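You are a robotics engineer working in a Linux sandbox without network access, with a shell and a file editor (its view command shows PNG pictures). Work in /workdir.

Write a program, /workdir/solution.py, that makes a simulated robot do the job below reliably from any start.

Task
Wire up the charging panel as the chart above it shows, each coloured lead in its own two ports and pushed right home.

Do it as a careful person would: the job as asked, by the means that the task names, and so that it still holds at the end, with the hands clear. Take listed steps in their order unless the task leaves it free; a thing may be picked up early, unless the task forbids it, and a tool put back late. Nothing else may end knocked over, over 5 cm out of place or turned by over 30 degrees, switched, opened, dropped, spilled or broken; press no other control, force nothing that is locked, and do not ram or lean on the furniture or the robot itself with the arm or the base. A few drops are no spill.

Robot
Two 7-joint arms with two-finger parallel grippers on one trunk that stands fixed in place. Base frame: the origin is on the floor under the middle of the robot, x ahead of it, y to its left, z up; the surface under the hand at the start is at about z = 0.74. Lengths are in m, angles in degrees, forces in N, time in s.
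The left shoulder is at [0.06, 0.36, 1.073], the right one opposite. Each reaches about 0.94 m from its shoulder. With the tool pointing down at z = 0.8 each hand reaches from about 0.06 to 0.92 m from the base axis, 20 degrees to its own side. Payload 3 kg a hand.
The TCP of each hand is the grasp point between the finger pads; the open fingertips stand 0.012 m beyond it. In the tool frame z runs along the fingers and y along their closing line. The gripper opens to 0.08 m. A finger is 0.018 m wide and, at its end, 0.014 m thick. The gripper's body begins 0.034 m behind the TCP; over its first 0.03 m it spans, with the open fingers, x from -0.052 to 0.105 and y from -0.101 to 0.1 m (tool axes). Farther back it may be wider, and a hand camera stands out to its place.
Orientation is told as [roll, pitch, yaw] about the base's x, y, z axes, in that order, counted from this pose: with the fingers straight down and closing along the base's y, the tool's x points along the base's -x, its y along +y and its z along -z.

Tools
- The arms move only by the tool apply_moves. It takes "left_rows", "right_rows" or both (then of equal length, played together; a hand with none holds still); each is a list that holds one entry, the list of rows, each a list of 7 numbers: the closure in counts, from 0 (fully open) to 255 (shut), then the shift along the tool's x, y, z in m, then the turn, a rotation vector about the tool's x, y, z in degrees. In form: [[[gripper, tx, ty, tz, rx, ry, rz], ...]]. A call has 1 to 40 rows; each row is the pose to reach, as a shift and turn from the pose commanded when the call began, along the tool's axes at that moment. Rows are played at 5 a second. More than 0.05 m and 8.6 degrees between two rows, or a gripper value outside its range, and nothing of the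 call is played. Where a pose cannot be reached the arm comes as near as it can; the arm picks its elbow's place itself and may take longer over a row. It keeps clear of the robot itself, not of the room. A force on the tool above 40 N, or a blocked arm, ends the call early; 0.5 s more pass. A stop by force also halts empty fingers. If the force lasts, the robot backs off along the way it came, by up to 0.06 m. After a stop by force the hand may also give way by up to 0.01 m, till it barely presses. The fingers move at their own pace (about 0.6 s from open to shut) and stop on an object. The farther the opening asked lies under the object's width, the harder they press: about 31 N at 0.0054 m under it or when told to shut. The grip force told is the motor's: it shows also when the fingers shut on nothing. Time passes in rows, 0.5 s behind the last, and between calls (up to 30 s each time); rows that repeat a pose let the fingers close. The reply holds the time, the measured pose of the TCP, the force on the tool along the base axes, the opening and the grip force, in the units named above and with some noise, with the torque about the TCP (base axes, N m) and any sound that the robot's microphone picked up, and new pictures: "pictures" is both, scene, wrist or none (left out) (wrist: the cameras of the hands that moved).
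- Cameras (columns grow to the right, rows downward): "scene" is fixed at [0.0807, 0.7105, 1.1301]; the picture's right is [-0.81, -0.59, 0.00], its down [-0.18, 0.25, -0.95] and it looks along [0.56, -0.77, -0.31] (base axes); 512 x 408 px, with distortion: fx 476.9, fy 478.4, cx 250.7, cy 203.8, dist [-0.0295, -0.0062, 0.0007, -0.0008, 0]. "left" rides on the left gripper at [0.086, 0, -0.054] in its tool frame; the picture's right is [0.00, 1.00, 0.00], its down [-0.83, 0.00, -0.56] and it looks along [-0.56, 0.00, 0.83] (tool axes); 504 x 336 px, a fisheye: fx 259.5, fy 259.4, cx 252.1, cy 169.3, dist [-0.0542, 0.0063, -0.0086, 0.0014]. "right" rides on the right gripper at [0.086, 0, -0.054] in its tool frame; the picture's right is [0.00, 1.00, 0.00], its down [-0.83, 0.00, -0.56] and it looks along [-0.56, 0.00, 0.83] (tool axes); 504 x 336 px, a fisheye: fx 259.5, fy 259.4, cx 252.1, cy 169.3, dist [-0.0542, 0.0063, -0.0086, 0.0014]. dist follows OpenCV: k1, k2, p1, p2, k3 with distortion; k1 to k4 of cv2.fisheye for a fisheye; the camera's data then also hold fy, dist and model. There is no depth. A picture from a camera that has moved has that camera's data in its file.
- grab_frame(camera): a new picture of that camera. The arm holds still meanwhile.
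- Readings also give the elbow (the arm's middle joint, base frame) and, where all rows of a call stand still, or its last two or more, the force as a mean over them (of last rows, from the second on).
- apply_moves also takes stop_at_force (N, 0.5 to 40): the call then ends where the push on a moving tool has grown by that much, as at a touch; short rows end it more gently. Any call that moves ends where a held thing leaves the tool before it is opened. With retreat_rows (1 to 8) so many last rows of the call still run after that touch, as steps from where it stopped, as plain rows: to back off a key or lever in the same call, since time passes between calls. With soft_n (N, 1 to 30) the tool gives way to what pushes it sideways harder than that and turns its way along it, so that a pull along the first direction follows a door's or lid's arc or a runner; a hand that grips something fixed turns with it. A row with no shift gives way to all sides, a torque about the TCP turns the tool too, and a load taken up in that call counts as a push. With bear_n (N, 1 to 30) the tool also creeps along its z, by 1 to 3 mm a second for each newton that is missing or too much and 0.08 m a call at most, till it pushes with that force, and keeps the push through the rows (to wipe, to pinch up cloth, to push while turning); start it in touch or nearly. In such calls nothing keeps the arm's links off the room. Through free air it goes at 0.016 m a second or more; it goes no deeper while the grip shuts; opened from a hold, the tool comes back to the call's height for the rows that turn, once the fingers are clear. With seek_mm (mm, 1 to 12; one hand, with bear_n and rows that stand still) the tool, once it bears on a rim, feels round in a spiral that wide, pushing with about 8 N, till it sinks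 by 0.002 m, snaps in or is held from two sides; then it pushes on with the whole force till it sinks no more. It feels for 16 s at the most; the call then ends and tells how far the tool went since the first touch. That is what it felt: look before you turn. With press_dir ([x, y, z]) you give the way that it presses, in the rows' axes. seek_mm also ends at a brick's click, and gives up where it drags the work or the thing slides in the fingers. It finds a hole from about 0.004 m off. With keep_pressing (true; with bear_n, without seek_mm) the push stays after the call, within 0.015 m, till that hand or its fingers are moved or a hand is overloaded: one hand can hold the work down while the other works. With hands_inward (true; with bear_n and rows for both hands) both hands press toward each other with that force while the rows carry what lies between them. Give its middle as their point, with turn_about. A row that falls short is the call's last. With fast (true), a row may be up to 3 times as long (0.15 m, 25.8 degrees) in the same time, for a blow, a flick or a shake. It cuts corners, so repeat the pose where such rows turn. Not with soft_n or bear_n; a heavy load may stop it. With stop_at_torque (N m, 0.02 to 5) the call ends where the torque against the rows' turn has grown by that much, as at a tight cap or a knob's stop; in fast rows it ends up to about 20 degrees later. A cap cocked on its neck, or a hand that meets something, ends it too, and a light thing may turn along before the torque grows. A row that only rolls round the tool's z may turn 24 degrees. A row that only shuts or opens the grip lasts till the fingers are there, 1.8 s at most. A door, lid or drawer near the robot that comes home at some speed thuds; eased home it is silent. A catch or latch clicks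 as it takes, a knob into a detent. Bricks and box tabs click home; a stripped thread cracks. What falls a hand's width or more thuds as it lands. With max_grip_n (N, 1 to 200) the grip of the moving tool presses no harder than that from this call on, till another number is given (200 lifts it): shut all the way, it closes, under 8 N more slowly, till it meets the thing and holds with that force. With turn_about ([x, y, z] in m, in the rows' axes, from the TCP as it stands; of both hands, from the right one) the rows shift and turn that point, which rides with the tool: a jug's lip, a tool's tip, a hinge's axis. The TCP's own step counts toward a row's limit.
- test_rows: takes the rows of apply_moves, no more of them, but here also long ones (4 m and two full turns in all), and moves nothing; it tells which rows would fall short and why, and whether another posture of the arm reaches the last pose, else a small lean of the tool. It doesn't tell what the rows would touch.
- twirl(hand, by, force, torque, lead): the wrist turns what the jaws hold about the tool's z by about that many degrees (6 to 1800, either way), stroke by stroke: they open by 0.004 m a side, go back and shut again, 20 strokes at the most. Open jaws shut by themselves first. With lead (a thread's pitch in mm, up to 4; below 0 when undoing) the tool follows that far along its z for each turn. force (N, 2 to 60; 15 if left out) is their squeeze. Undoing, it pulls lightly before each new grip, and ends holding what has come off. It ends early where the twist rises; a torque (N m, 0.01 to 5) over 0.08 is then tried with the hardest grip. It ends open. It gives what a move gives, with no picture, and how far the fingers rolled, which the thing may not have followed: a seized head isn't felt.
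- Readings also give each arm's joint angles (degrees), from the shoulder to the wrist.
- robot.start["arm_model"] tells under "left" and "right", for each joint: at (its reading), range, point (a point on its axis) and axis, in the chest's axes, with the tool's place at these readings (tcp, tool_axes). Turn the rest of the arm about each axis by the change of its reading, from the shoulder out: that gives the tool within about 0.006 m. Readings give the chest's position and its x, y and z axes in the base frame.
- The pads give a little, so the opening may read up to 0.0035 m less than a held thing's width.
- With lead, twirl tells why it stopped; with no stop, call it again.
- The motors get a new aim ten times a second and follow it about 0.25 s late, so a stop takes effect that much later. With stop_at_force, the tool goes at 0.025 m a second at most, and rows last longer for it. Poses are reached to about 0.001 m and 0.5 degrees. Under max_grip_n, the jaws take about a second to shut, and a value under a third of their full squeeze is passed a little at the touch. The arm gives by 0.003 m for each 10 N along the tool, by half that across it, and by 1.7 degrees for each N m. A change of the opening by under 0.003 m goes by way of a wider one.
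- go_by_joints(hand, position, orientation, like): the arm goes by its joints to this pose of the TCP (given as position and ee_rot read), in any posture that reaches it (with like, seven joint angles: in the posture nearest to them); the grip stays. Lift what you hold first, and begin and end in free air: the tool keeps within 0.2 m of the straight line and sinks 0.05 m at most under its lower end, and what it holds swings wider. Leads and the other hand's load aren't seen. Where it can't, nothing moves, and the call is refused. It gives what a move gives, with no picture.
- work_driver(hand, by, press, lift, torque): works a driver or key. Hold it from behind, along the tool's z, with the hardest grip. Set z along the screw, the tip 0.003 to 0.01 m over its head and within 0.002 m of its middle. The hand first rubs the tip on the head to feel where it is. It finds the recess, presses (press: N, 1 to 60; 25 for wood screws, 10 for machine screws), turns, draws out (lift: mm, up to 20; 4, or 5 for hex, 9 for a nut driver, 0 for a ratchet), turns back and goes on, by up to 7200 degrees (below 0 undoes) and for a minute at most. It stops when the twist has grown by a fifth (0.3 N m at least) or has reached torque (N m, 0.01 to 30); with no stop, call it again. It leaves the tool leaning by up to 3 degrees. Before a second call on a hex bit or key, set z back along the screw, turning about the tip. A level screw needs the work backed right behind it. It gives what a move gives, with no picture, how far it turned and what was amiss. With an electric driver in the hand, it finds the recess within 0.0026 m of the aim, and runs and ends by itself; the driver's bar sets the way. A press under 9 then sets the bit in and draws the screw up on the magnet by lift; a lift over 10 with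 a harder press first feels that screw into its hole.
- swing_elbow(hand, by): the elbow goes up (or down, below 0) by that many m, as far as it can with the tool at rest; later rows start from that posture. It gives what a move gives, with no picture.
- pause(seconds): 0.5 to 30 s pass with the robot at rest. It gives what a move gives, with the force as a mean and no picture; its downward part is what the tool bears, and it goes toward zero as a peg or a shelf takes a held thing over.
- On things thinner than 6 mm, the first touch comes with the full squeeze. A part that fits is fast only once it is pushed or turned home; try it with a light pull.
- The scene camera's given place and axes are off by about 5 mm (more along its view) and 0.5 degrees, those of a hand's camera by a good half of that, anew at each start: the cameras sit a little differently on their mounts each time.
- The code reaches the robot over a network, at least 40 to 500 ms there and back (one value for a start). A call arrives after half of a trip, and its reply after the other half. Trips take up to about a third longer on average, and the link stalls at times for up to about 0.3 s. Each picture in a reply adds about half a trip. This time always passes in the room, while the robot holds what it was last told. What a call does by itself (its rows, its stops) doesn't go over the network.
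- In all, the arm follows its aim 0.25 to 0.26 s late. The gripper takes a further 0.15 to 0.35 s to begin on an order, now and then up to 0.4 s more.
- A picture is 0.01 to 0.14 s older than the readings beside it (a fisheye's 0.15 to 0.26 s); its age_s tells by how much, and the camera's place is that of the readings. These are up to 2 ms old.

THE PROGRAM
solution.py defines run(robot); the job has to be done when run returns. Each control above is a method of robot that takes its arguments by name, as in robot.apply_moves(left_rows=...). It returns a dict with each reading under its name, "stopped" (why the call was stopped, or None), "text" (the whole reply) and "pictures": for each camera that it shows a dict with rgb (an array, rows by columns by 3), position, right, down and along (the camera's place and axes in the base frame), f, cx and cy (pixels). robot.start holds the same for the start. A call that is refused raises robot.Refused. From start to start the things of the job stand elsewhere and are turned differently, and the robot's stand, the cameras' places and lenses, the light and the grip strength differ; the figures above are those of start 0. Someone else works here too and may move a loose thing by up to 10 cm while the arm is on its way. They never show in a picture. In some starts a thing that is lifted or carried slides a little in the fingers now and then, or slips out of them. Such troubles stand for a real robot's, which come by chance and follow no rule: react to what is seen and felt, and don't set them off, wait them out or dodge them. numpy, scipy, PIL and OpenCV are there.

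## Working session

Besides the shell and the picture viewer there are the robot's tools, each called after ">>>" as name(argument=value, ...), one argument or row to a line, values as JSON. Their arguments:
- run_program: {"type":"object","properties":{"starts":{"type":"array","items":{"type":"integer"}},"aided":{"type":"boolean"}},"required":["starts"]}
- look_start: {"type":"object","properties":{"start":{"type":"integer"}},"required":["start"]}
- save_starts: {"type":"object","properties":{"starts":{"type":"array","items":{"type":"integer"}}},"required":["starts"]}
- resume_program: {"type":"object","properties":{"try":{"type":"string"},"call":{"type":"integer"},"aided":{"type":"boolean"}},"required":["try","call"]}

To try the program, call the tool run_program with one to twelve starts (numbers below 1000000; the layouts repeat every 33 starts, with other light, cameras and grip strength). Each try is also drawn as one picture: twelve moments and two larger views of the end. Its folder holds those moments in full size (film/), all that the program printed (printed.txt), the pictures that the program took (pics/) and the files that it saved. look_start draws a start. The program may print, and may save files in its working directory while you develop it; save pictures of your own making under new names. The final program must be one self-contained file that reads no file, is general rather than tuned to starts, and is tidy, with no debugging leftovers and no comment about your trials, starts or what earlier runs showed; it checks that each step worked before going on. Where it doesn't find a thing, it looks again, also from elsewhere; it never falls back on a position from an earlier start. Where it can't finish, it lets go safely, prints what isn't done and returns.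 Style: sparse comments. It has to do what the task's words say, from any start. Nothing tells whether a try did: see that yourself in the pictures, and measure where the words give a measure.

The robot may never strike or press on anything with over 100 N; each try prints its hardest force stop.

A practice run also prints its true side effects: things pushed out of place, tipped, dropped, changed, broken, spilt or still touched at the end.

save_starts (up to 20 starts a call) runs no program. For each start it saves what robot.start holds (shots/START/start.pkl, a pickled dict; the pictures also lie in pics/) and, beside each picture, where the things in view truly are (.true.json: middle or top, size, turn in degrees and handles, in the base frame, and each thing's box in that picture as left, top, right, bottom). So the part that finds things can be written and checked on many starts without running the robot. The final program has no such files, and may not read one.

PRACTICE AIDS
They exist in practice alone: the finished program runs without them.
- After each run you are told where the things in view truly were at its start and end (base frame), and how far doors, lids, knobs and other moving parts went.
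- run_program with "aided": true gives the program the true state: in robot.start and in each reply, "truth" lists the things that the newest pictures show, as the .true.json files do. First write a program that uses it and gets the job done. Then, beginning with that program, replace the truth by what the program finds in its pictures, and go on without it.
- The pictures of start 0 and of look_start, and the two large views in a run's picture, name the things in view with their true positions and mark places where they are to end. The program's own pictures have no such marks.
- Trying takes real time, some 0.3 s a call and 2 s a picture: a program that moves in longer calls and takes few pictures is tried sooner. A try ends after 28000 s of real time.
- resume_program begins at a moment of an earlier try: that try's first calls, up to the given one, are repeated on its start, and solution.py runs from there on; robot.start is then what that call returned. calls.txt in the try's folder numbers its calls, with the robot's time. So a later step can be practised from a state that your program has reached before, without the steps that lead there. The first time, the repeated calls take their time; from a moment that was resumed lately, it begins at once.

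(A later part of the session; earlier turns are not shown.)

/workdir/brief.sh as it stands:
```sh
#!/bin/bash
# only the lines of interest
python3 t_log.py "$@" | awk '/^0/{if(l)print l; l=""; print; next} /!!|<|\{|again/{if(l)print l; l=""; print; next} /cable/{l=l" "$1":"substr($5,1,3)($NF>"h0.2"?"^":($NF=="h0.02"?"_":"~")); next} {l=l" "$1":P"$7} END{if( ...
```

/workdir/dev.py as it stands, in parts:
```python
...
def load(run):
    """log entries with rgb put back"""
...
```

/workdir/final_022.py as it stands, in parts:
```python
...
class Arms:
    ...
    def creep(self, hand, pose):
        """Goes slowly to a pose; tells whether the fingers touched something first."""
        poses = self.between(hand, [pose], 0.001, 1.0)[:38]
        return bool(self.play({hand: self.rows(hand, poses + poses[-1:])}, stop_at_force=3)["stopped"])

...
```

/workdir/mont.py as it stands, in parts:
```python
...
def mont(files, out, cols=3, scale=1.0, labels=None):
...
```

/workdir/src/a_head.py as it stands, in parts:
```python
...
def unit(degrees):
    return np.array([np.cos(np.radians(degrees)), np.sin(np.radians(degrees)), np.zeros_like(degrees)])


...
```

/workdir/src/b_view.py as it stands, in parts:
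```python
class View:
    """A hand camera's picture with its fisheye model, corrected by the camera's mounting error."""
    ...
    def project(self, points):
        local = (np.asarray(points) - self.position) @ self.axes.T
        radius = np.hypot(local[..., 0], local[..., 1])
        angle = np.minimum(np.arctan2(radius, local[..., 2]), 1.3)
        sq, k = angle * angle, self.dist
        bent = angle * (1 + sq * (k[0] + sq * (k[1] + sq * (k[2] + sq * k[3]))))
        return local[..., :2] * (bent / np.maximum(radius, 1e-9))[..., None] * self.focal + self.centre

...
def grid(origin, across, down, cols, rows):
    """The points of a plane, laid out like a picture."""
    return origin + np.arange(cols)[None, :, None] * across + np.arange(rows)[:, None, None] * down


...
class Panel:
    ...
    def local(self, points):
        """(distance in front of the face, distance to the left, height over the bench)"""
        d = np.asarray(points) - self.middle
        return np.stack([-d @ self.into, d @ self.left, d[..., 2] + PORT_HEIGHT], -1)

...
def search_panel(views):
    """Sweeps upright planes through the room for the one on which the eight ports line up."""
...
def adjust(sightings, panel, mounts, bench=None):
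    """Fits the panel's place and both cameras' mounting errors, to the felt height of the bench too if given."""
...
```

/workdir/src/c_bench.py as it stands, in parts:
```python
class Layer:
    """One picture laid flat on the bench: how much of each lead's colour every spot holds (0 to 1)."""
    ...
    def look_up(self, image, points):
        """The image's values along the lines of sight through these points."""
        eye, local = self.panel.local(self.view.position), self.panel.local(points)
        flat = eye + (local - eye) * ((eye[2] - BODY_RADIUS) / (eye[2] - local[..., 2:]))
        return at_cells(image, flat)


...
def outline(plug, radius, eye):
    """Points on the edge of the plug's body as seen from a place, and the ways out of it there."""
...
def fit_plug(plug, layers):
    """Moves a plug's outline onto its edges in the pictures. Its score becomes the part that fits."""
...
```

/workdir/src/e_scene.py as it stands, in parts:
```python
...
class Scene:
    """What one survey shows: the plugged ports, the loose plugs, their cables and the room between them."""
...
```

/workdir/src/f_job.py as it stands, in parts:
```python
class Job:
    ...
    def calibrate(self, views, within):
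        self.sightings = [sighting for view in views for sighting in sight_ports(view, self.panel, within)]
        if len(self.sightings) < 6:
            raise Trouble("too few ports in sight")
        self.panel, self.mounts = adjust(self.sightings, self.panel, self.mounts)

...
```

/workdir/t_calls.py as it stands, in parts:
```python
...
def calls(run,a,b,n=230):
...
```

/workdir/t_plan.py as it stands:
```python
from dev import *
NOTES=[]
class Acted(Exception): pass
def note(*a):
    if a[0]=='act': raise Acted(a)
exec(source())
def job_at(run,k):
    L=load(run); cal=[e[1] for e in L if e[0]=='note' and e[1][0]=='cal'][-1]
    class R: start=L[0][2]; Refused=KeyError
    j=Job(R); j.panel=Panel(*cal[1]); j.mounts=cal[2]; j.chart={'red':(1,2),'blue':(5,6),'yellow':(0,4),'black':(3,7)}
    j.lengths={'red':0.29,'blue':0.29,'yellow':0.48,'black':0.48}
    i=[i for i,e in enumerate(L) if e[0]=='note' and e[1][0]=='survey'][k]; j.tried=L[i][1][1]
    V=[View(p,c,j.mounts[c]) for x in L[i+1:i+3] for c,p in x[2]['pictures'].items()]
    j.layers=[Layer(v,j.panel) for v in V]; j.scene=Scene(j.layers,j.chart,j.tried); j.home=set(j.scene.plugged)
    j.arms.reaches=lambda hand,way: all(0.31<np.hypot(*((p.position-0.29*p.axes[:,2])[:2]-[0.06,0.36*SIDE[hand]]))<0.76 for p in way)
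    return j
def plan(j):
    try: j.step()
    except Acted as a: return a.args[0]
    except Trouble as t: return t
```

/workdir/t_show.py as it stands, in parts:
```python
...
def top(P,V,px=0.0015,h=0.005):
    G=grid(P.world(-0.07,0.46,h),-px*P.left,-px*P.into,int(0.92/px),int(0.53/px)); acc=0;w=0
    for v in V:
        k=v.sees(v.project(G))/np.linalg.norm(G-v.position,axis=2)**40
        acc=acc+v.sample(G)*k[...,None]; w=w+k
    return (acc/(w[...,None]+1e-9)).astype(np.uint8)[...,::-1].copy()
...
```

```bash
cd /workdir && cat solution.py | head -5 && md5sum final_022.py runs/022_start399092/solution.py && ls runs | tail -8 && ./brief.sh '023_*' && python3 - <<'EOF'
import pickle,glob,numpy as np
F=[]
for r in sorted(glob.glob('runs/021_*')+glob.glob('runs/023_*')):
    L=[e for e in pickle.load(open(r+'/log.pkl','rb')) if e[0]!='note']
    for i,(n,kw,res) in enumerate(L):
        if kw.get('bear_n'):
            h='left' if 'left_rows' in kw else 'right'
            f=np.linalg.norm(res[h+'_wrist_force'])
            nx=L[i+1][2]
            F.append((kw['bear_n'],f,np.linalg.norm(nx[h+'_wrist_force']),r[5:],i))
for b in (16,26):
    a=np.array([f[1] for f in F if f[0]==b]); print(b,len(a),np.percentile(a,[0,10,50,90,99,100]).round(1))
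print(sorted([f for f in F if f[0]==26],key=lambda f:-f[1])[:6])
EOF
```

```text
def run(robot):
    print(robot.start.get("stopped"))
    print("\n".join(l for l in robot.start["text"].splitlines() if not l.startswith(("left", "chest"))))
b4904d6de8a74437bd1a89831e7861ff  final_022.py
b4904d6de8a74437bd1a89831e7861ff  runs/022_start399092/solution.py
022_start403654
022_start404385
023_start396052
023_start396812
023_start399092
023_start402133
024_start399092
025_start399092
023_start396052 580s All four leads are in their ports and pushed home. 
 #1:yel~ #2:red^ #3:P1 #4:P2 #5:bla~ #6:blu^ #7:P6 #8:P5 #9:P7 #10:P3 #11:P0 #12:P4
023_start396812 619s All four leads are in their ports and pushed home. 
 #1:yel~ #2:red^ #3:blu^ #4:P1 #5:P2 #6:bla~ #7:P6 #8:P5 #9:P0 #10:P4 #11:P7 #12:P3
023_start399092 630s All four leads are in their ports and pushed home. 
 #1:yel~ #2:red^ #3:P1 #4:P2 #5:bla~ #6:blu^ #7:P6 #8:P5 #9:P7 #10:bla~ #11:P0 #12:P4 #13:P3
023_start402133 598s All four leads are in their ports and pushed home. 
 #1:yel~ #2:red~ #3:P1 #4:P2 #5:bla~ #6:blu^ #7:P6 #8:P5 #9:P0 #10:P4 #11:P7 #12:P3
16 128 [ 0.2  0.9  1.5  2.6 12.9 13.7]
26 128 [22.5 24.5 26.4 28.2 29.3 29.9]
[(26, np.float64(29.893310288424065), np.float64(0.7280109889280518), '021_start56109', 164), (26, np.float64(29.292490505247248), np.float64(1.4142135623730951), '021_start59410', 87), (26, np.float64(29.201369830882932), np.float64(0.5477225575051662), '021_start52808', 265), (26, np.float64(29.1128837458607), np.float64(0.8306623862918074), '021_start59410', 67), (26, np.float64(29.021026859847673), np.float64(1.0488088481701514), '023_start396052', 225), (26, np.float64(28.80347201293622), np.float64(1.118033988749895), '021_start42905', 229)]
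```

>>> resume_program(
  try="022_start399092",
  call=162,
)

```text
start 399092: the program ran to its end; ended at 380 s after 0 calls; force stops 1, the hardest at 40 N; side effects: cb blue lead a is still touched; picture: runs/026_start399092/film.png
truly, at the start (base frame, m): red patch lead middle [0.63, -0.017, 0.743]; red banana plug middle [0.727, 0.036, 0.747], turned 97.0 degrees; red banana plug middle [0.737, -0.044, 0.747], turned 97.0 degrees; yellow patch lead middle [0.539, 0.243, 0.743]; yellow banana plug middle [0.659, 0.356, 0.747], turned 105.0 degrees; yellow banana plug middle [0.7, 0.206, 0.747], turned 105.0 degrees; blue patch lead middle [0.644, 0.11, 0.743]; blue banana plug middle [0.743, 0.159, 0.747], turned 95.0 degrees; blue banana plug middle [0.75, 0.079, 0.747], turned 95.0 degrees; black patch lead middle [0.52, -0.243, 0.743]; black banana plug middle [0.611, -0.104, 0.747], turned 119.0 degrees; black banana plug middle [0.686, -0.241, 0.747], turned 119.0 degrees; swivel hook middle [0.555, 0.545, 0.767], turned -90.0 degrees
truly, at the end (base frame, m): red patch lead middle [0.692, 0.25, 0.777]; red banana plug middle [0.793, 0.304, 0.786], turned 90.0 degrees; red banana plug middle [0.793, 0.195, 0.786], turned 90.0 degrees; yellow patch lead middle [0.489, 0.205, 0.743]; yellow banana plug middle [0.658, 0.356, 0.748], turned 114.0 degrees; yellow banana plug middle [0.578, 0.045, 0.748], turned 72.0 degrees; blue patch lead middle [0.692, -0.105, 0.776]; blue banana plug middle [0.793, -0.051, 0.786], turned 90.0 degrees; blue banana plug middle [0.793, -0.158, 0.786], turned 90.0 degrees; black patch lead middle [0.535, -0.129, 0.743]; black banana plug middle [0.657, 0.016, 0.748], turned 109.0 degrees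; black banana plug middle [0.69, -0.248, 0.748], turned 84.0 degrees; bulb middle [0.56, 0.65, 0.773], turned 90.0 degrees; swivel hook middle [0.555, 0.545, 0.767], turned -90.0 degrees; lamp globe middle [0.725, 0.625, 0.774], turned 90.0 degrees; wire guard middle [0.66, 0.54, 0.783], turned 90.0 degrees
stopped in row 5 (right hand): it sank and bears again, or is held from two sides; the commanded pose is now the measured one
time_s: 380.2
right_position: [0.7756, -0.0512, 0.7941]
right_ee_rot: [-0.3, -27.5, 0.2]
right_wrist_force: [-0.8, -1.1, 0.0]
right_mean force: [-4.72, 1.28, 0.3]
right_wrist_torque: [0.02, -0.01, 0.05]
right_width: 0.0139
right_gripper_force: 34.1
right_joint angles: [50.5, 61.4, -30.8, 84.3, 31.3, 18.1, 11.6]
right_elbow: [0.2923, -0.1476, 1.1622]
right joints allow a turn about the tool's z of: [120.0, -270.0]
the right tool went since the first touch: [0.0059, -0.0003, 0.0004]
heard: snap
stops so far: 1, the hardest at 40 N
stopped in row 5 (right hand): it sank and bears again, or is held from two sides; the commanded pose is now the measured one
```

>>> resume_program(
  try="022_start399092",
  call=204,
)

```text
start 399092: the program ran to its end; ended at 472 s after 0 calls; force stops 0; side effects: none; picture: runs/027_start399092/film.png
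truly, at the start (base frame, m): red patch lead middle [0.63, -0.017, 0.743]; red banana plug middle [0.727, 0.036, 0.747], turned 97.0 degrees; red banana plug middle [0.737, -0.044, 0.747], turned 97.0 degrees; yellow patch lead middle [0.539, 0.243, 0.743]; yellow banana plug middle [0.659, 0.356, 0.747], turned 105.0 degrees; yellow banana plug middle [0.7, 0.206, 0.747], turned 105.0 degrees; blue patch lead middle [0.644, 0.11, 0.743]; blue banana plug middle [0.743, 0.159, 0.747], turned 95.0 degrees; blue banana plug middle [0.75, 0.079, 0.747], turned 95.0 degrees; black patch lead middle [0.52, -0.243, 0.743]; black banana plug middle [0.611, -0.104, 0.747], turned 119.0 degrees; black banana plug middle [0.686, -0.241, 0.747], turned 119.0 degrees; swivel hook middle [0.555, 0.545, 0.767], turned -90.0 degrees
truly, at the end (base frame, m): red patch lead middle [0.692, 0.25, 0.777]; red banana plug middle [0.793, 0.304, 0.786], turned 90.0 degrees; red banana plug middle [0.793, 0.195, 0.786], turned 90.0 degrees; yellow patch lead middle [0.489, 0.205, 0.743]; yellow banana plug middle [0.658, 0.356, 0.748], turned 114.0 degrees; yellow banana plug middle [0.578, 0.045, 0.748], turned 72.0 degrees; blue patch lead middle [0.692, -0.105, 0.776]; blue banana plug middle [0.793, -0.051, 0.786], turned 90.0 degrees; blue banana plug middle [0.793, -0.158, 0.786], turned 90.0 degrees; black patch lead middle [0.679, -0.04, 0.76]; black banana plug middle [0.793, 0.136, 0.786], turned 90.0 degrees; black banana plug middle [0.793, -0.216, 0.786], turned 90.0 degrees; blue cell carrier middle [0.695, -0.723, 0.812], turned -90.0 degrees; wet cell middle [0.6, -0.487, 0.792], turned -87.0 degrees; wet cell middle [0.705, -0.487, 0.792], turned 86.0 degrees;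 wet cell middle [0.6, -0.403, 0.792], turned -94.0 degrees
None
time_s: 471.6
right_position: [0.5362, -0.6801, 1.0007]
right_ee_rot: [0.1, 0.3, 0.0]
right_wrist_force: [-1.3, -0.4, -0.3]
right_mean force: [0.01, 0.02, -0.02]
right_wrist_torque: [0.03, 0.01, 0.01]
right_width: 0.0797
right_gripper_force: 0.1
right_joint angles: [7.4, 11.9, -42.9, 117.8, 9.9, 54.1, -40.8]
right_elbow: [0.1904, -0.3998, 1.3731]
stops so far: 1, the hardest at 40 N
```

>>> resume_program(
  try="022_start399092",
  call=161,
)

```text
start 399092: the program ran to its end; ended at 372 s after 0 calls; force stops 1, the hardest at 40 N; side effects: cb blue lead a is still touched; picture: runs/028_start399092/film.png
truly, at the start (base frame, m): red patch lead middle [0.63, -0.017, 0.743]; red banana plug middle [0.727, 0.036, 0.747], turned 97.0 degrees; red banana plug middle [0.737, -0.044, 0.747], turned 97.0 degrees; yellow patch lead middle [0.539, 0.243, 0.743]; yellow banana plug middle [0.659, 0.356, 0.747], turned 105.0 degrees; yellow banana plug middle [0.7, 0.206, 0.747], turned 105.0 degrees; blue patch lead middle [0.644, 0.11, 0.743]; blue banana plug middle [0.743, 0.159, 0.747], turned 95.0 degrees; blue banana plug middle [0.75, 0.079, 0.747], turned 95.0 degrees; black patch lead middle [0.52, -0.243, 0.743]; black banana plug middle [0.611, -0.104, 0.747], turned 119.0 degrees; black banana plug middle [0.686, -0.241, 0.747], turned 119.0 degrees; swivel hook middle [0.555, 0.545, 0.767], turned -90.0 degrees
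truly, at the end (base frame, m): red patch lead middle [0.692, 0.25, 0.777]; red banana plug middle [0.793, 0.304, 0.786], turned 90.0 degrees; red banana plug middle [0.793, 0.195, 0.786], turned 90.0 degrees; yellow patch lead middle [0.489, 0.205, 0.743]; yellow banana plug middle [0.658, 0.356, 0.748], turned 114.0 degrees; yellow banana plug middle [0.578, 0.045, 0.748], turned 72.0 degrees; blue patch lead middle [0.676, -0.114, 0.776]; blue banana plug middle [0.76, -0.052, 0.786], turned 89.0 degrees; blue banana plug middle [0.793, -0.158, 0.786], turned 90.0 degrees; black patch lead middle [0.535, -0.129, 0.743]; black banana plug middle [0.657, 0.016, 0.748], turned 109.0 degrees; black banana plug middle [0.69, -0.248, 0.748], turned 84.0 degrees; bulb middle [0.56, 0.65, 0.773], turned 90.0 degrees; swivel hook middle [0.555, 0.545, 0.767], turned -90.0 degrees; lamp globe middle [0.725, 0.625, 0.774], turned 90.0 degrees; wire guard middle [0.66, 0.54, 0.783], turned 90.0 degrees
None
time_s: 372.1
right_position: [0.7423, -0.052, 0.7937]
right_ee_rot: [-0.3, -28.3, -0.3]
right_wrist_force: [-0.6, -0.7, 0.2]
right_wrist_torque: [0.01, -0.05, -0.01]
right_width: 0.0137
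right_gripper_force: 34.0
right_joint angles: [54.5, 57.6, -31.1, 93.3, 33.1, 13.2, 11.0]
right_elbow: [0.2722, -0.1372, 1.185]
right joints allow a turn about the tool's z of: [120.0, -280.0]
stops so far: 1, the hardest at 40 N
```

```bash
cd /workdir && cat > t_pics.py <<'EOF'
"""surveys of a try that has no log, rebuilt from its pictures"""
from t_plan import *
from t_show import top
def pictures(run):
    out=[]
    for f in sorted(glob.glob(f'runs/{run}/pics/*.png')):
        k,c=f.split('/')[-1][:-4].split('_')
        if c=='scene' or not k.isdigit(): continue
        p=json.load(open(f[:-4]+'.json')); p['rgb']=cv2.imread(f)[...,::-1].copy(); out.append((int(k),c,p))
    return out
def calibrated(run):
    P=pictures(run)[2:]
    class R: start={}; Refused=KeyError
    j=Job(R); V=[View(p,c,np.zeros(6)) for k,c,p in P[:8]]
    _,j.panel=search_panel(V[:2]); j.calibrate(V[:2],0.012); j.calibrate(V[:4],0.012); j.calibrate(V,0.012); j.calibrate(V,0.004)
    j.panel,j.mounts=adjust(j.sightings,j.panel,j.mounts,0.74)
    return j,P[8:]
def groups(j,P):
    i=0
    while i<len(P):
        h=j.panel.local(np.array(P[i][2]['position']))[2]
        if 0.27<h<0.39 and i+3<len(P) and len({c for _,c,_ in P[i:i+2]})==2 and P[i][2]['along'][2]<-0.7:
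            yield 'survey',P[i:i+4]; i+=4
        else: yield 'close',P[i:i+1]; i+=1
if __name__=='__main__':
    j,P=calibrated(sys.argv[1]); print(j.panel.middle)
    ims=[];lab=[];s=''
    for kind,g in groups(j,P):
        s+=f' {kind[0]}{g[0][0]}'
        if kind=='survey':
            ims.append(top(j.panel,[View(p,c,j.mounts[c]) for _,c,p in g],0.0018)); lab.append(f'pic {g[0][0]}')
    print(s); a,b=int(sys.argv[2]),int(sys.argv[3])
    mont(ims[a:b],'v/m.png',3,1,lab[a:b])
EOF
python3 t_pics.py 022_start402133 1 13
```

```text
[0.75  0.071 0.786]
 c6 c6 s8 s21 c29 s45 c52 s67 c76 c77 s83 c90 c91 s97 c104 c105 s121 s134 c140 c141 s157 s169 c176 s189 c195 c196 s217 s229 s241 c247 s259 c265 c266 s282 c287 c288 s305 c310 c311 s326 c332 c333 s347 c353 c354 s369 c374 c375 s391 s395
```

View /workdir/v/m.png

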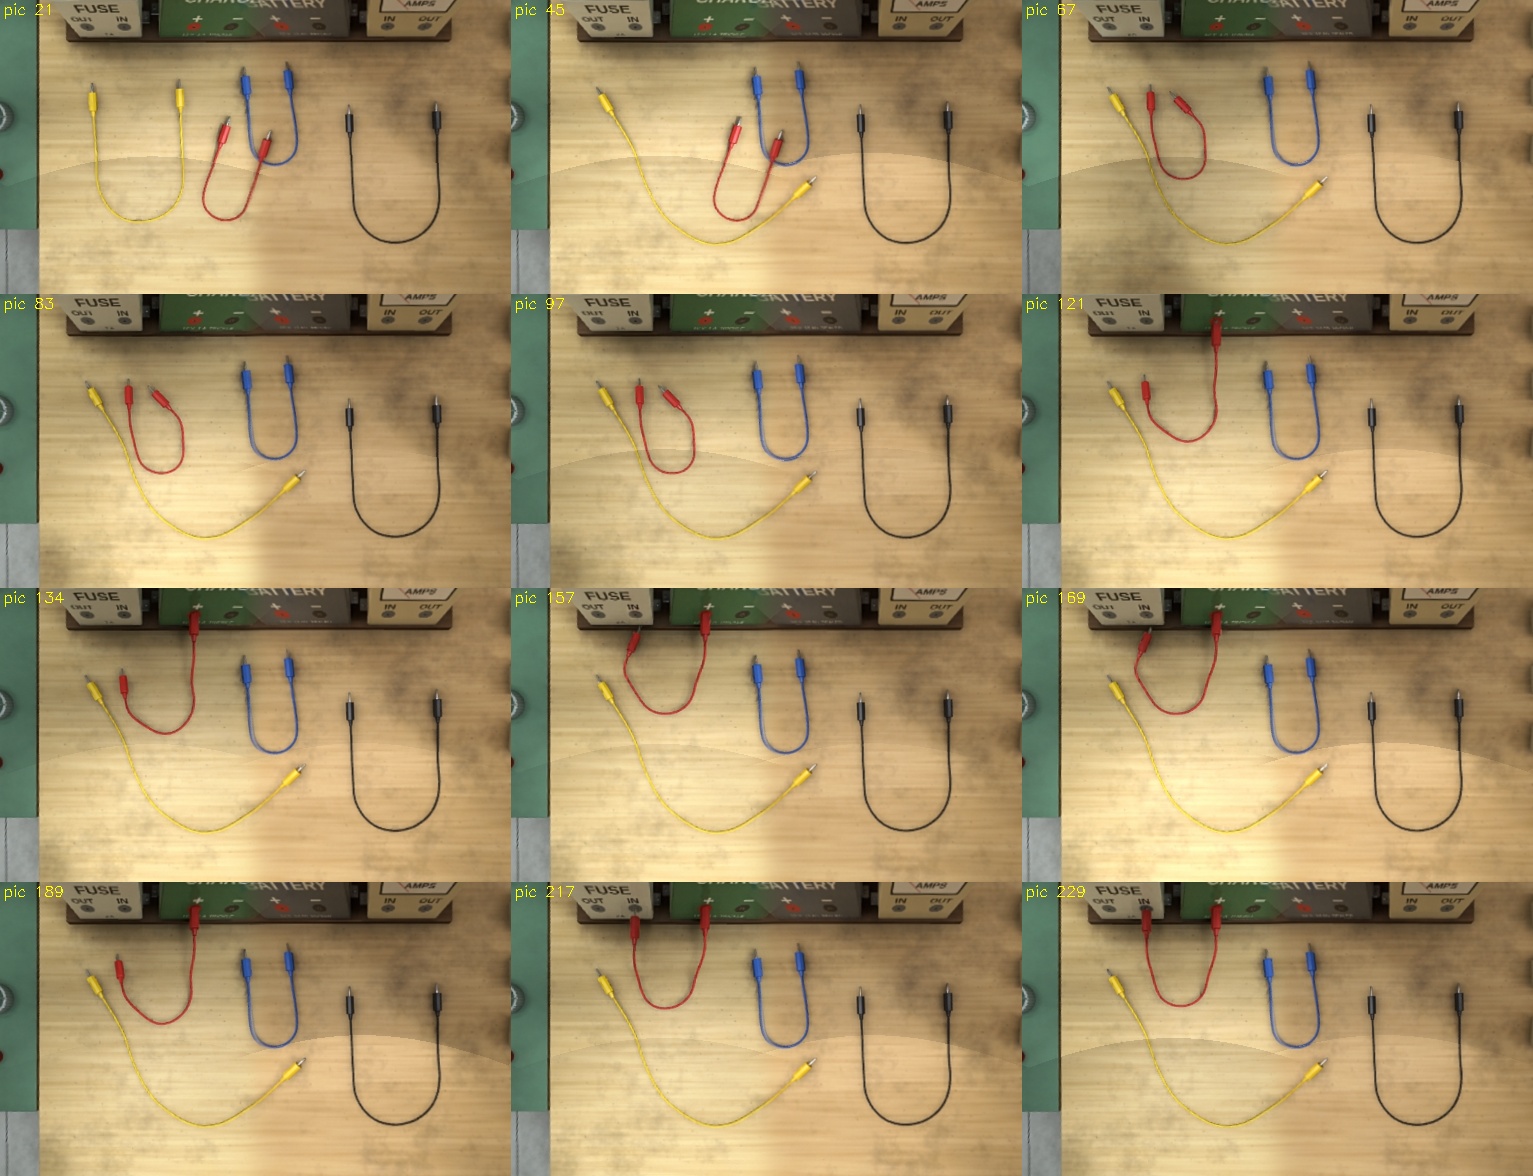

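```bash
cd /workdir && cat > /tmp/q.py <<'EOF'
from t_pics import *
j,P=calibrated('022_start402133'); j.chart={'red':(1,2),'blue':(5,6),'yellow':(0,4),'black':(3,7)}
G=list(groups(j,P)); ims=[];lab=[]
for i,(kind,g) in enumerate(G):
    if kind=='survey' and g[0][0] in (67,83,97,134,189):
        layers=[Layer(View(p,c,j.mounts[c]),j.panel) for _,c,p in g]
        s=Scene(layers,j.chart,{2} if g[0][0]>100 else set())
        p=s.loose['red'][1 if g[0][0]==97 else 0]
        V=[View(q,c,j.mounts[c]) for _,gg in G[i+1:i+3] for _,c,q in gg]
        Ls=[Layer(v,j.panel) for v in V]; f=fit_plug(p,Ls)
        print(g[0][0],'survey',p.middle,round(p.heading,1),round(p.score,2),'close',f.middle,round(f.heading,1),round(f.score,2))
        for v,l in zip(V,Ls):
            im=cv2.resize(v.rgb.astype(np.uint8)[...,::-1],None,fx=2,fy=2)
            for pl,col in ((p,(255,0,0)),(f,(0,255,0))):
                for u in v.project(outline(pl,0.007,v.position)[0]): cv2.circle(im,tuple((2*u+0.5).round().astype(int)),1,col,-1)
            u,w=(2*v.project(p.middle)).astype(int); ims.append(np.pad(im,((150,150),(150,150),(0,0)))[w:w+300,u+25:u+275]); lab.append(str(g[0][0]))
            Gd=grid(p.at(0.04)+0.025*unit(p.heading+90),-0.0003*unit(p.heading+90),-0.0003*unit(p.heading),166,300)
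            ims.append(np.pad(np.repeat((255*l.look_up(l.shares['red'],Gd)).astype(np.uint8)[...,None],3,2),((0,0),(42,42),(0,0)))); lab.append('')
mont(ims,'v/m.png',8,0.8,lab)
EOF
python3 - < /tmp/q.py
```

```text
67 survey [0.638 0.3   0.748] 0.9 0.95 close [0.646 0.3   0.742] -0.1 0.56
83 survey [0.638 0.3   0.747] 0.8 0.95 close [0.645 0.3   0.743] -0.6 0.56
97 survey [0.631 0.244 0.75 ] 44.1 0.95 close [0.635 0.249 0.746] 43.7 0.83
134 survey [0.646 0.309 0.747] 4.9 0.94 close [0.652 0.309 0.744] 7.8 0.69
189 survey [0.662 0.316 0.747] 9.4 0.9 close [0.662 0.316 0.747] 5.6 0.65
```

View /workdir/v/m.png

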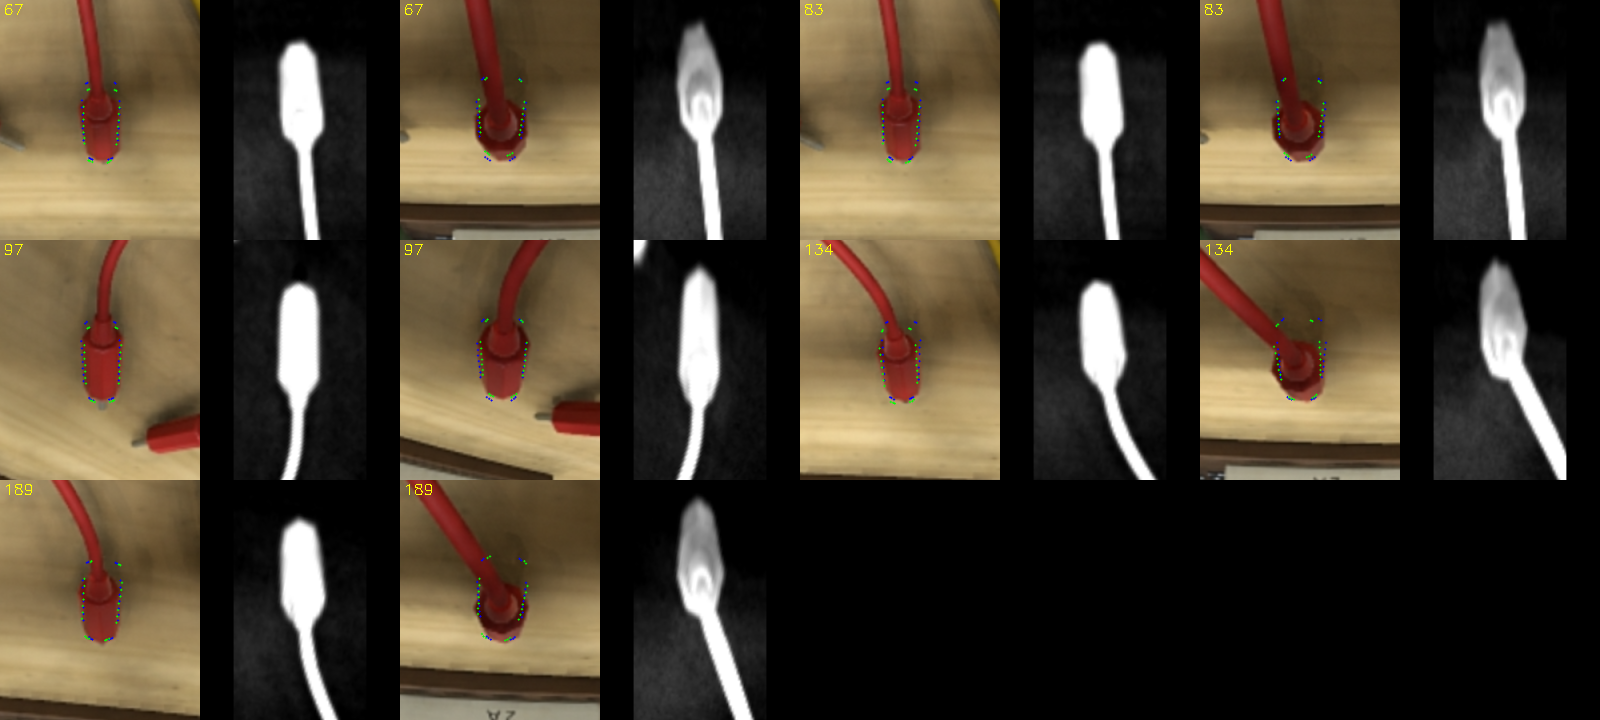

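>>> resume_program(
  try="022_start399092",
  call=156,
)

```text
start 399092: the program ran to its end; ended at 365 s after 0 calls; force stops 1, the hardest at 40 N; side effects: none; picture: runs/029_start399092/film.png
truly, at the start (base frame, m): red patch lead middle [0.63, -0.017, 0.743]; red banana plug middle [0.727, 0.036, 0.747], turned 97.0 degrees; red banana plug middle [0.737, -0.044, 0.747], turned 97.0 degrees; yellow patch lead middle [0.539, 0.243, 0.743]; yellow banana plug middle [0.659, 0.356, 0.747], turned 105.0 degrees; yellow banana plug middle [0.7, 0.206, 0.747], turned 105.0 degrees; blue patch lead middle [0.644, 0.11, 0.743]; blue banana plug middle [0.743, 0.159, 0.747], turned 95.0 degrees; blue banana plug middle [0.75, 0.079, 0.747], turned 95.0 degrees; black patch lead middle [0.52, -0.243, 0.743]; black banana plug middle [0.611, -0.104, 0.747], turned 119.0 degrees; black banana plug middle [0.686, -0.241, 0.747], turned 119.0 degrees; swivel hook middle [0.555, 0.545, 0.767], turned -90.0 degrees
truly, at the end (base frame, m): red patch lead middle [0.692, 0.25, 0.777]; red banana plug middle [0.793, 0.304, 0.786], turned 90.0 degrees; red banana plug middle [0.793, 0.195, 0.786], turned 90.0 degrees; yellow patch lead middle [0.489, 0.205, 0.743]; yellow banana plug middle [0.658, 0.356, 0.748], turned 114.0 degrees; yellow banana plug middle [0.578, 0.045, 0.748], turned 72.0 degrees; blue patch lead middle [0.663, -0.149, 0.759]; blue banana plug middle [0.705, -0.05, 0.748], turned 126.0 degrees; blue banana plug middle [0.793, -0.158, 0.786], turned 90.0 degrees; black patch lead middle [0.535, -0.129, 0.743]; black banana plug middle [0.657, 0.016, 0.748], turned 109.0 degrees; bulb middle [0.56, 0.65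, 0.773], turned 90.0 degrees; swivel hook middle [0.555, 0.545, 0.767], turned -90.0 degrees; lamp globe middle [0.725, 0.625, 0.774], turned 90.0 degrees; wire guard middle [0.66, 0.54, 0.783], turned 90.0 degrees; lamp handle middle [0.73, 0.86, 0.794], turned -78.0 degrees
stopped in row 8 (right hand): the force on the tool passed its limit at 40 N (the readings are from after the stop); the commanded pose is now the measured one
time_s: 364.8
right_position: [0.6892, -0.0585, 0.7552]
right_ee_rot: [0.1, -28.1, 36.9]
right_wrist_force: [-1.1, -0.7, 1.3]
right_wrist_torque: [0.0, -0.05, -0.02]
right_width: 0.0264
right_gripper_force: 0.0
right_joint angles: [20.2, 49.7, 9.2, 105.0, 28.3, -2.2, -41.1]
right_elbow: [0.3312, -0.2462, 1.217]
right joints allow a turn about the tool's z of: [190.0, -250.0]
stops so far: 1, the hardest at 40 N
stopped in row 8 (right hand): the force on the tool passed its limit at 40 N (the readings are from after the stop); the commanded pose is now the measured one
```

```bash
cd /workdir && cp final_022.py solution.py && rm -rf src_022 && cp -r src src_022 && cat > t_collect.py <<'EOF'
"""collects every close look at a plug, with what the seek felt afterwards"""
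from t_pics import *
import os,re
out=[]
for pat in ('014_*','015_*','018_*','021_*','023_*'):
  for r in sorted(glob.glob('runs/'+pat)):
    run=os.path.basename(r); L=pickle.load(open(r+'/log.pkl','rb'))
    files={c:sorted(glob.glob(f'{r}/pics/*_{c}.png')) for c in ('left','right','scene')}
    for e in L:
        if e[0]!='note':
            for c,p in e[2]['pictures'].items(): p['file']=files[c].pop(0)
    cal=[e[1] for e in L if e[0]=='note' and e[1][0]=='cal'][-1]
    for i,e in enumerate(L):
        if e[0]=='note' and e[1][0]=='fit':
            pics=[(c,p) for x in L[i-2:i] for c,p in x[2]['pictures'].items()]
            went=None; calls=[]
            for x in L[i+1:i+16]:
                if x[0]=='note':
                    if x[1][0] in('survey','trouble'): break
                    continue
                calls.append(x)
                m=re.search(r'first touch: (\[.*?\])',x[2]['text'])
                if m and went is None: went=json.loads(m.group(1))
            out.append(dict(run=run,cal=cal[1:],plug=e[1][1],seen=e[1][2],pics=pics,went=went,calls=calls))
j,P=calibrated('022_start402133'); j.chart={'red':(1,2),'blue':(5,6),'yellow':(0,4),'black':(3,7)}
G=list(groups(j,P))
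for i,(kind,g) in enumerate(G):
    if kind=='survey' and g[0][0] in (67,83,97,134,189):
        s=Scene([Layer(View(p,c,j.mounts[c]),j.panel) for _,c,p in g],j.chart,{2} if g[0][0]>100 else set())
        p=s.loose['red'][1 if g[0][0]==97 else 0]
        out.append(dict(run=f'022_402133_{g[0][0]}',cal=([*j.panel.middle,j.panel.heading],j.mounts),plug=tuple(p)[:4],seen=None,pics=[(c,q) for _,gg in G[i+1:i+3] for _,c,q in gg],went=None,calls=[]))
pickle.dump(out,open('/tmp/close.pkl','wb')); print(len(out))
W=np.array([o['went'] for o in out if o['went']])*1000; print(np.percentile(W,[0,1,10,50,90,99,100],axis=0))
# how well the hand kept to its goal on the way down
rows=[]
for o in out:
    for a,b in zip(o['calls'],o['calls'][1:]):
        if a[1].get('stop_at_force')==8 and b[1].get('stop_at_force')==3:
            h='left' if 'left_rows' in a[1] else 'right'
            rows.append((len(b[1][h+'_rows'][0]),1000*(a[2][h+'_position'][2]-0.76),1000*(b[2][h+'_position'][2]-0.755),a[2][h+'_joint angles'][5],bool(b[2]['stopped']),np.abs(np.subtract(a[2][h+'_joint angles'],b[2][h+'_joint angles'])).max()))
R=np.array(rows); print(len(R)); print('rows, dz after +5, z after creep, j6, stopped, joint change'); print(np.percentile(R,[0,1,10,50,90,99,100],axis=0)); print(R[R[:,4]>0]); print(R[R[:,0]>=8])
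EOF
python3 t_collect.py
```

```text
418
[[ 0.9   -1.8   -2.6  ]
 [ 2.9   -1.    -0.876]
 [ 5.9   -0.3    0.   ]
 [ 6.4    0.     0.3  ]
 [11.5    0.4    0.7  ]
 [17.168  1.368  2.192]
 [17.7    5.1    3.1  ]]
413
rows, dz after +5, z after creep, j6, stopped, joint change
[[  4.     -1.9    -0.2   -31.6     0.      0.3  ]
 [  4.     -1.488  -0.1   -26.3     0.      0.312]
 [  5.     -0.48    0.    -17.48    0.      0.6  ]
 [  7.      1.      0.5    -6.4     0.      1.   ]
 [ 11.      2.7     1.78   29.76    1.      2.1  ]
 [ 12.      3.588   2.488  52.488   1.     13.924]
 [ 13.      4.7     2.7    69.9     1.     18.6  ]]
[[ 10.    1.8  -0.1  -6.6   1.    1.1]
 [ 11.    2.6   0.3  15.2   1.    1.4]
 [ 10.    1.2   0.1 -18.8   1.    1.3]
 ...
 [ 11.    2.4   0.3 -24.    1.    1.5]
 [ 11.    2.3   0.1  -4.2   1.    1.1]
 [  4.   -1.5   0.2 -24.    1.    0.5]]
[[ 10.    1.8  -0.1  -6.6   1.    1.1]
 [ 11.    2.6   0.3  15.2   1.    1.4]
 [ 10.    1.2   0.1 -18.8   1.    1.3]
 ...
 [ 11.    2.3   0.1  -4.2   1.    1.1]
 [  8.    2.4   1.1   1.7   0.    1. ]
 [  8.    2.3   1.9 -11.6   0.    0.8]]
```

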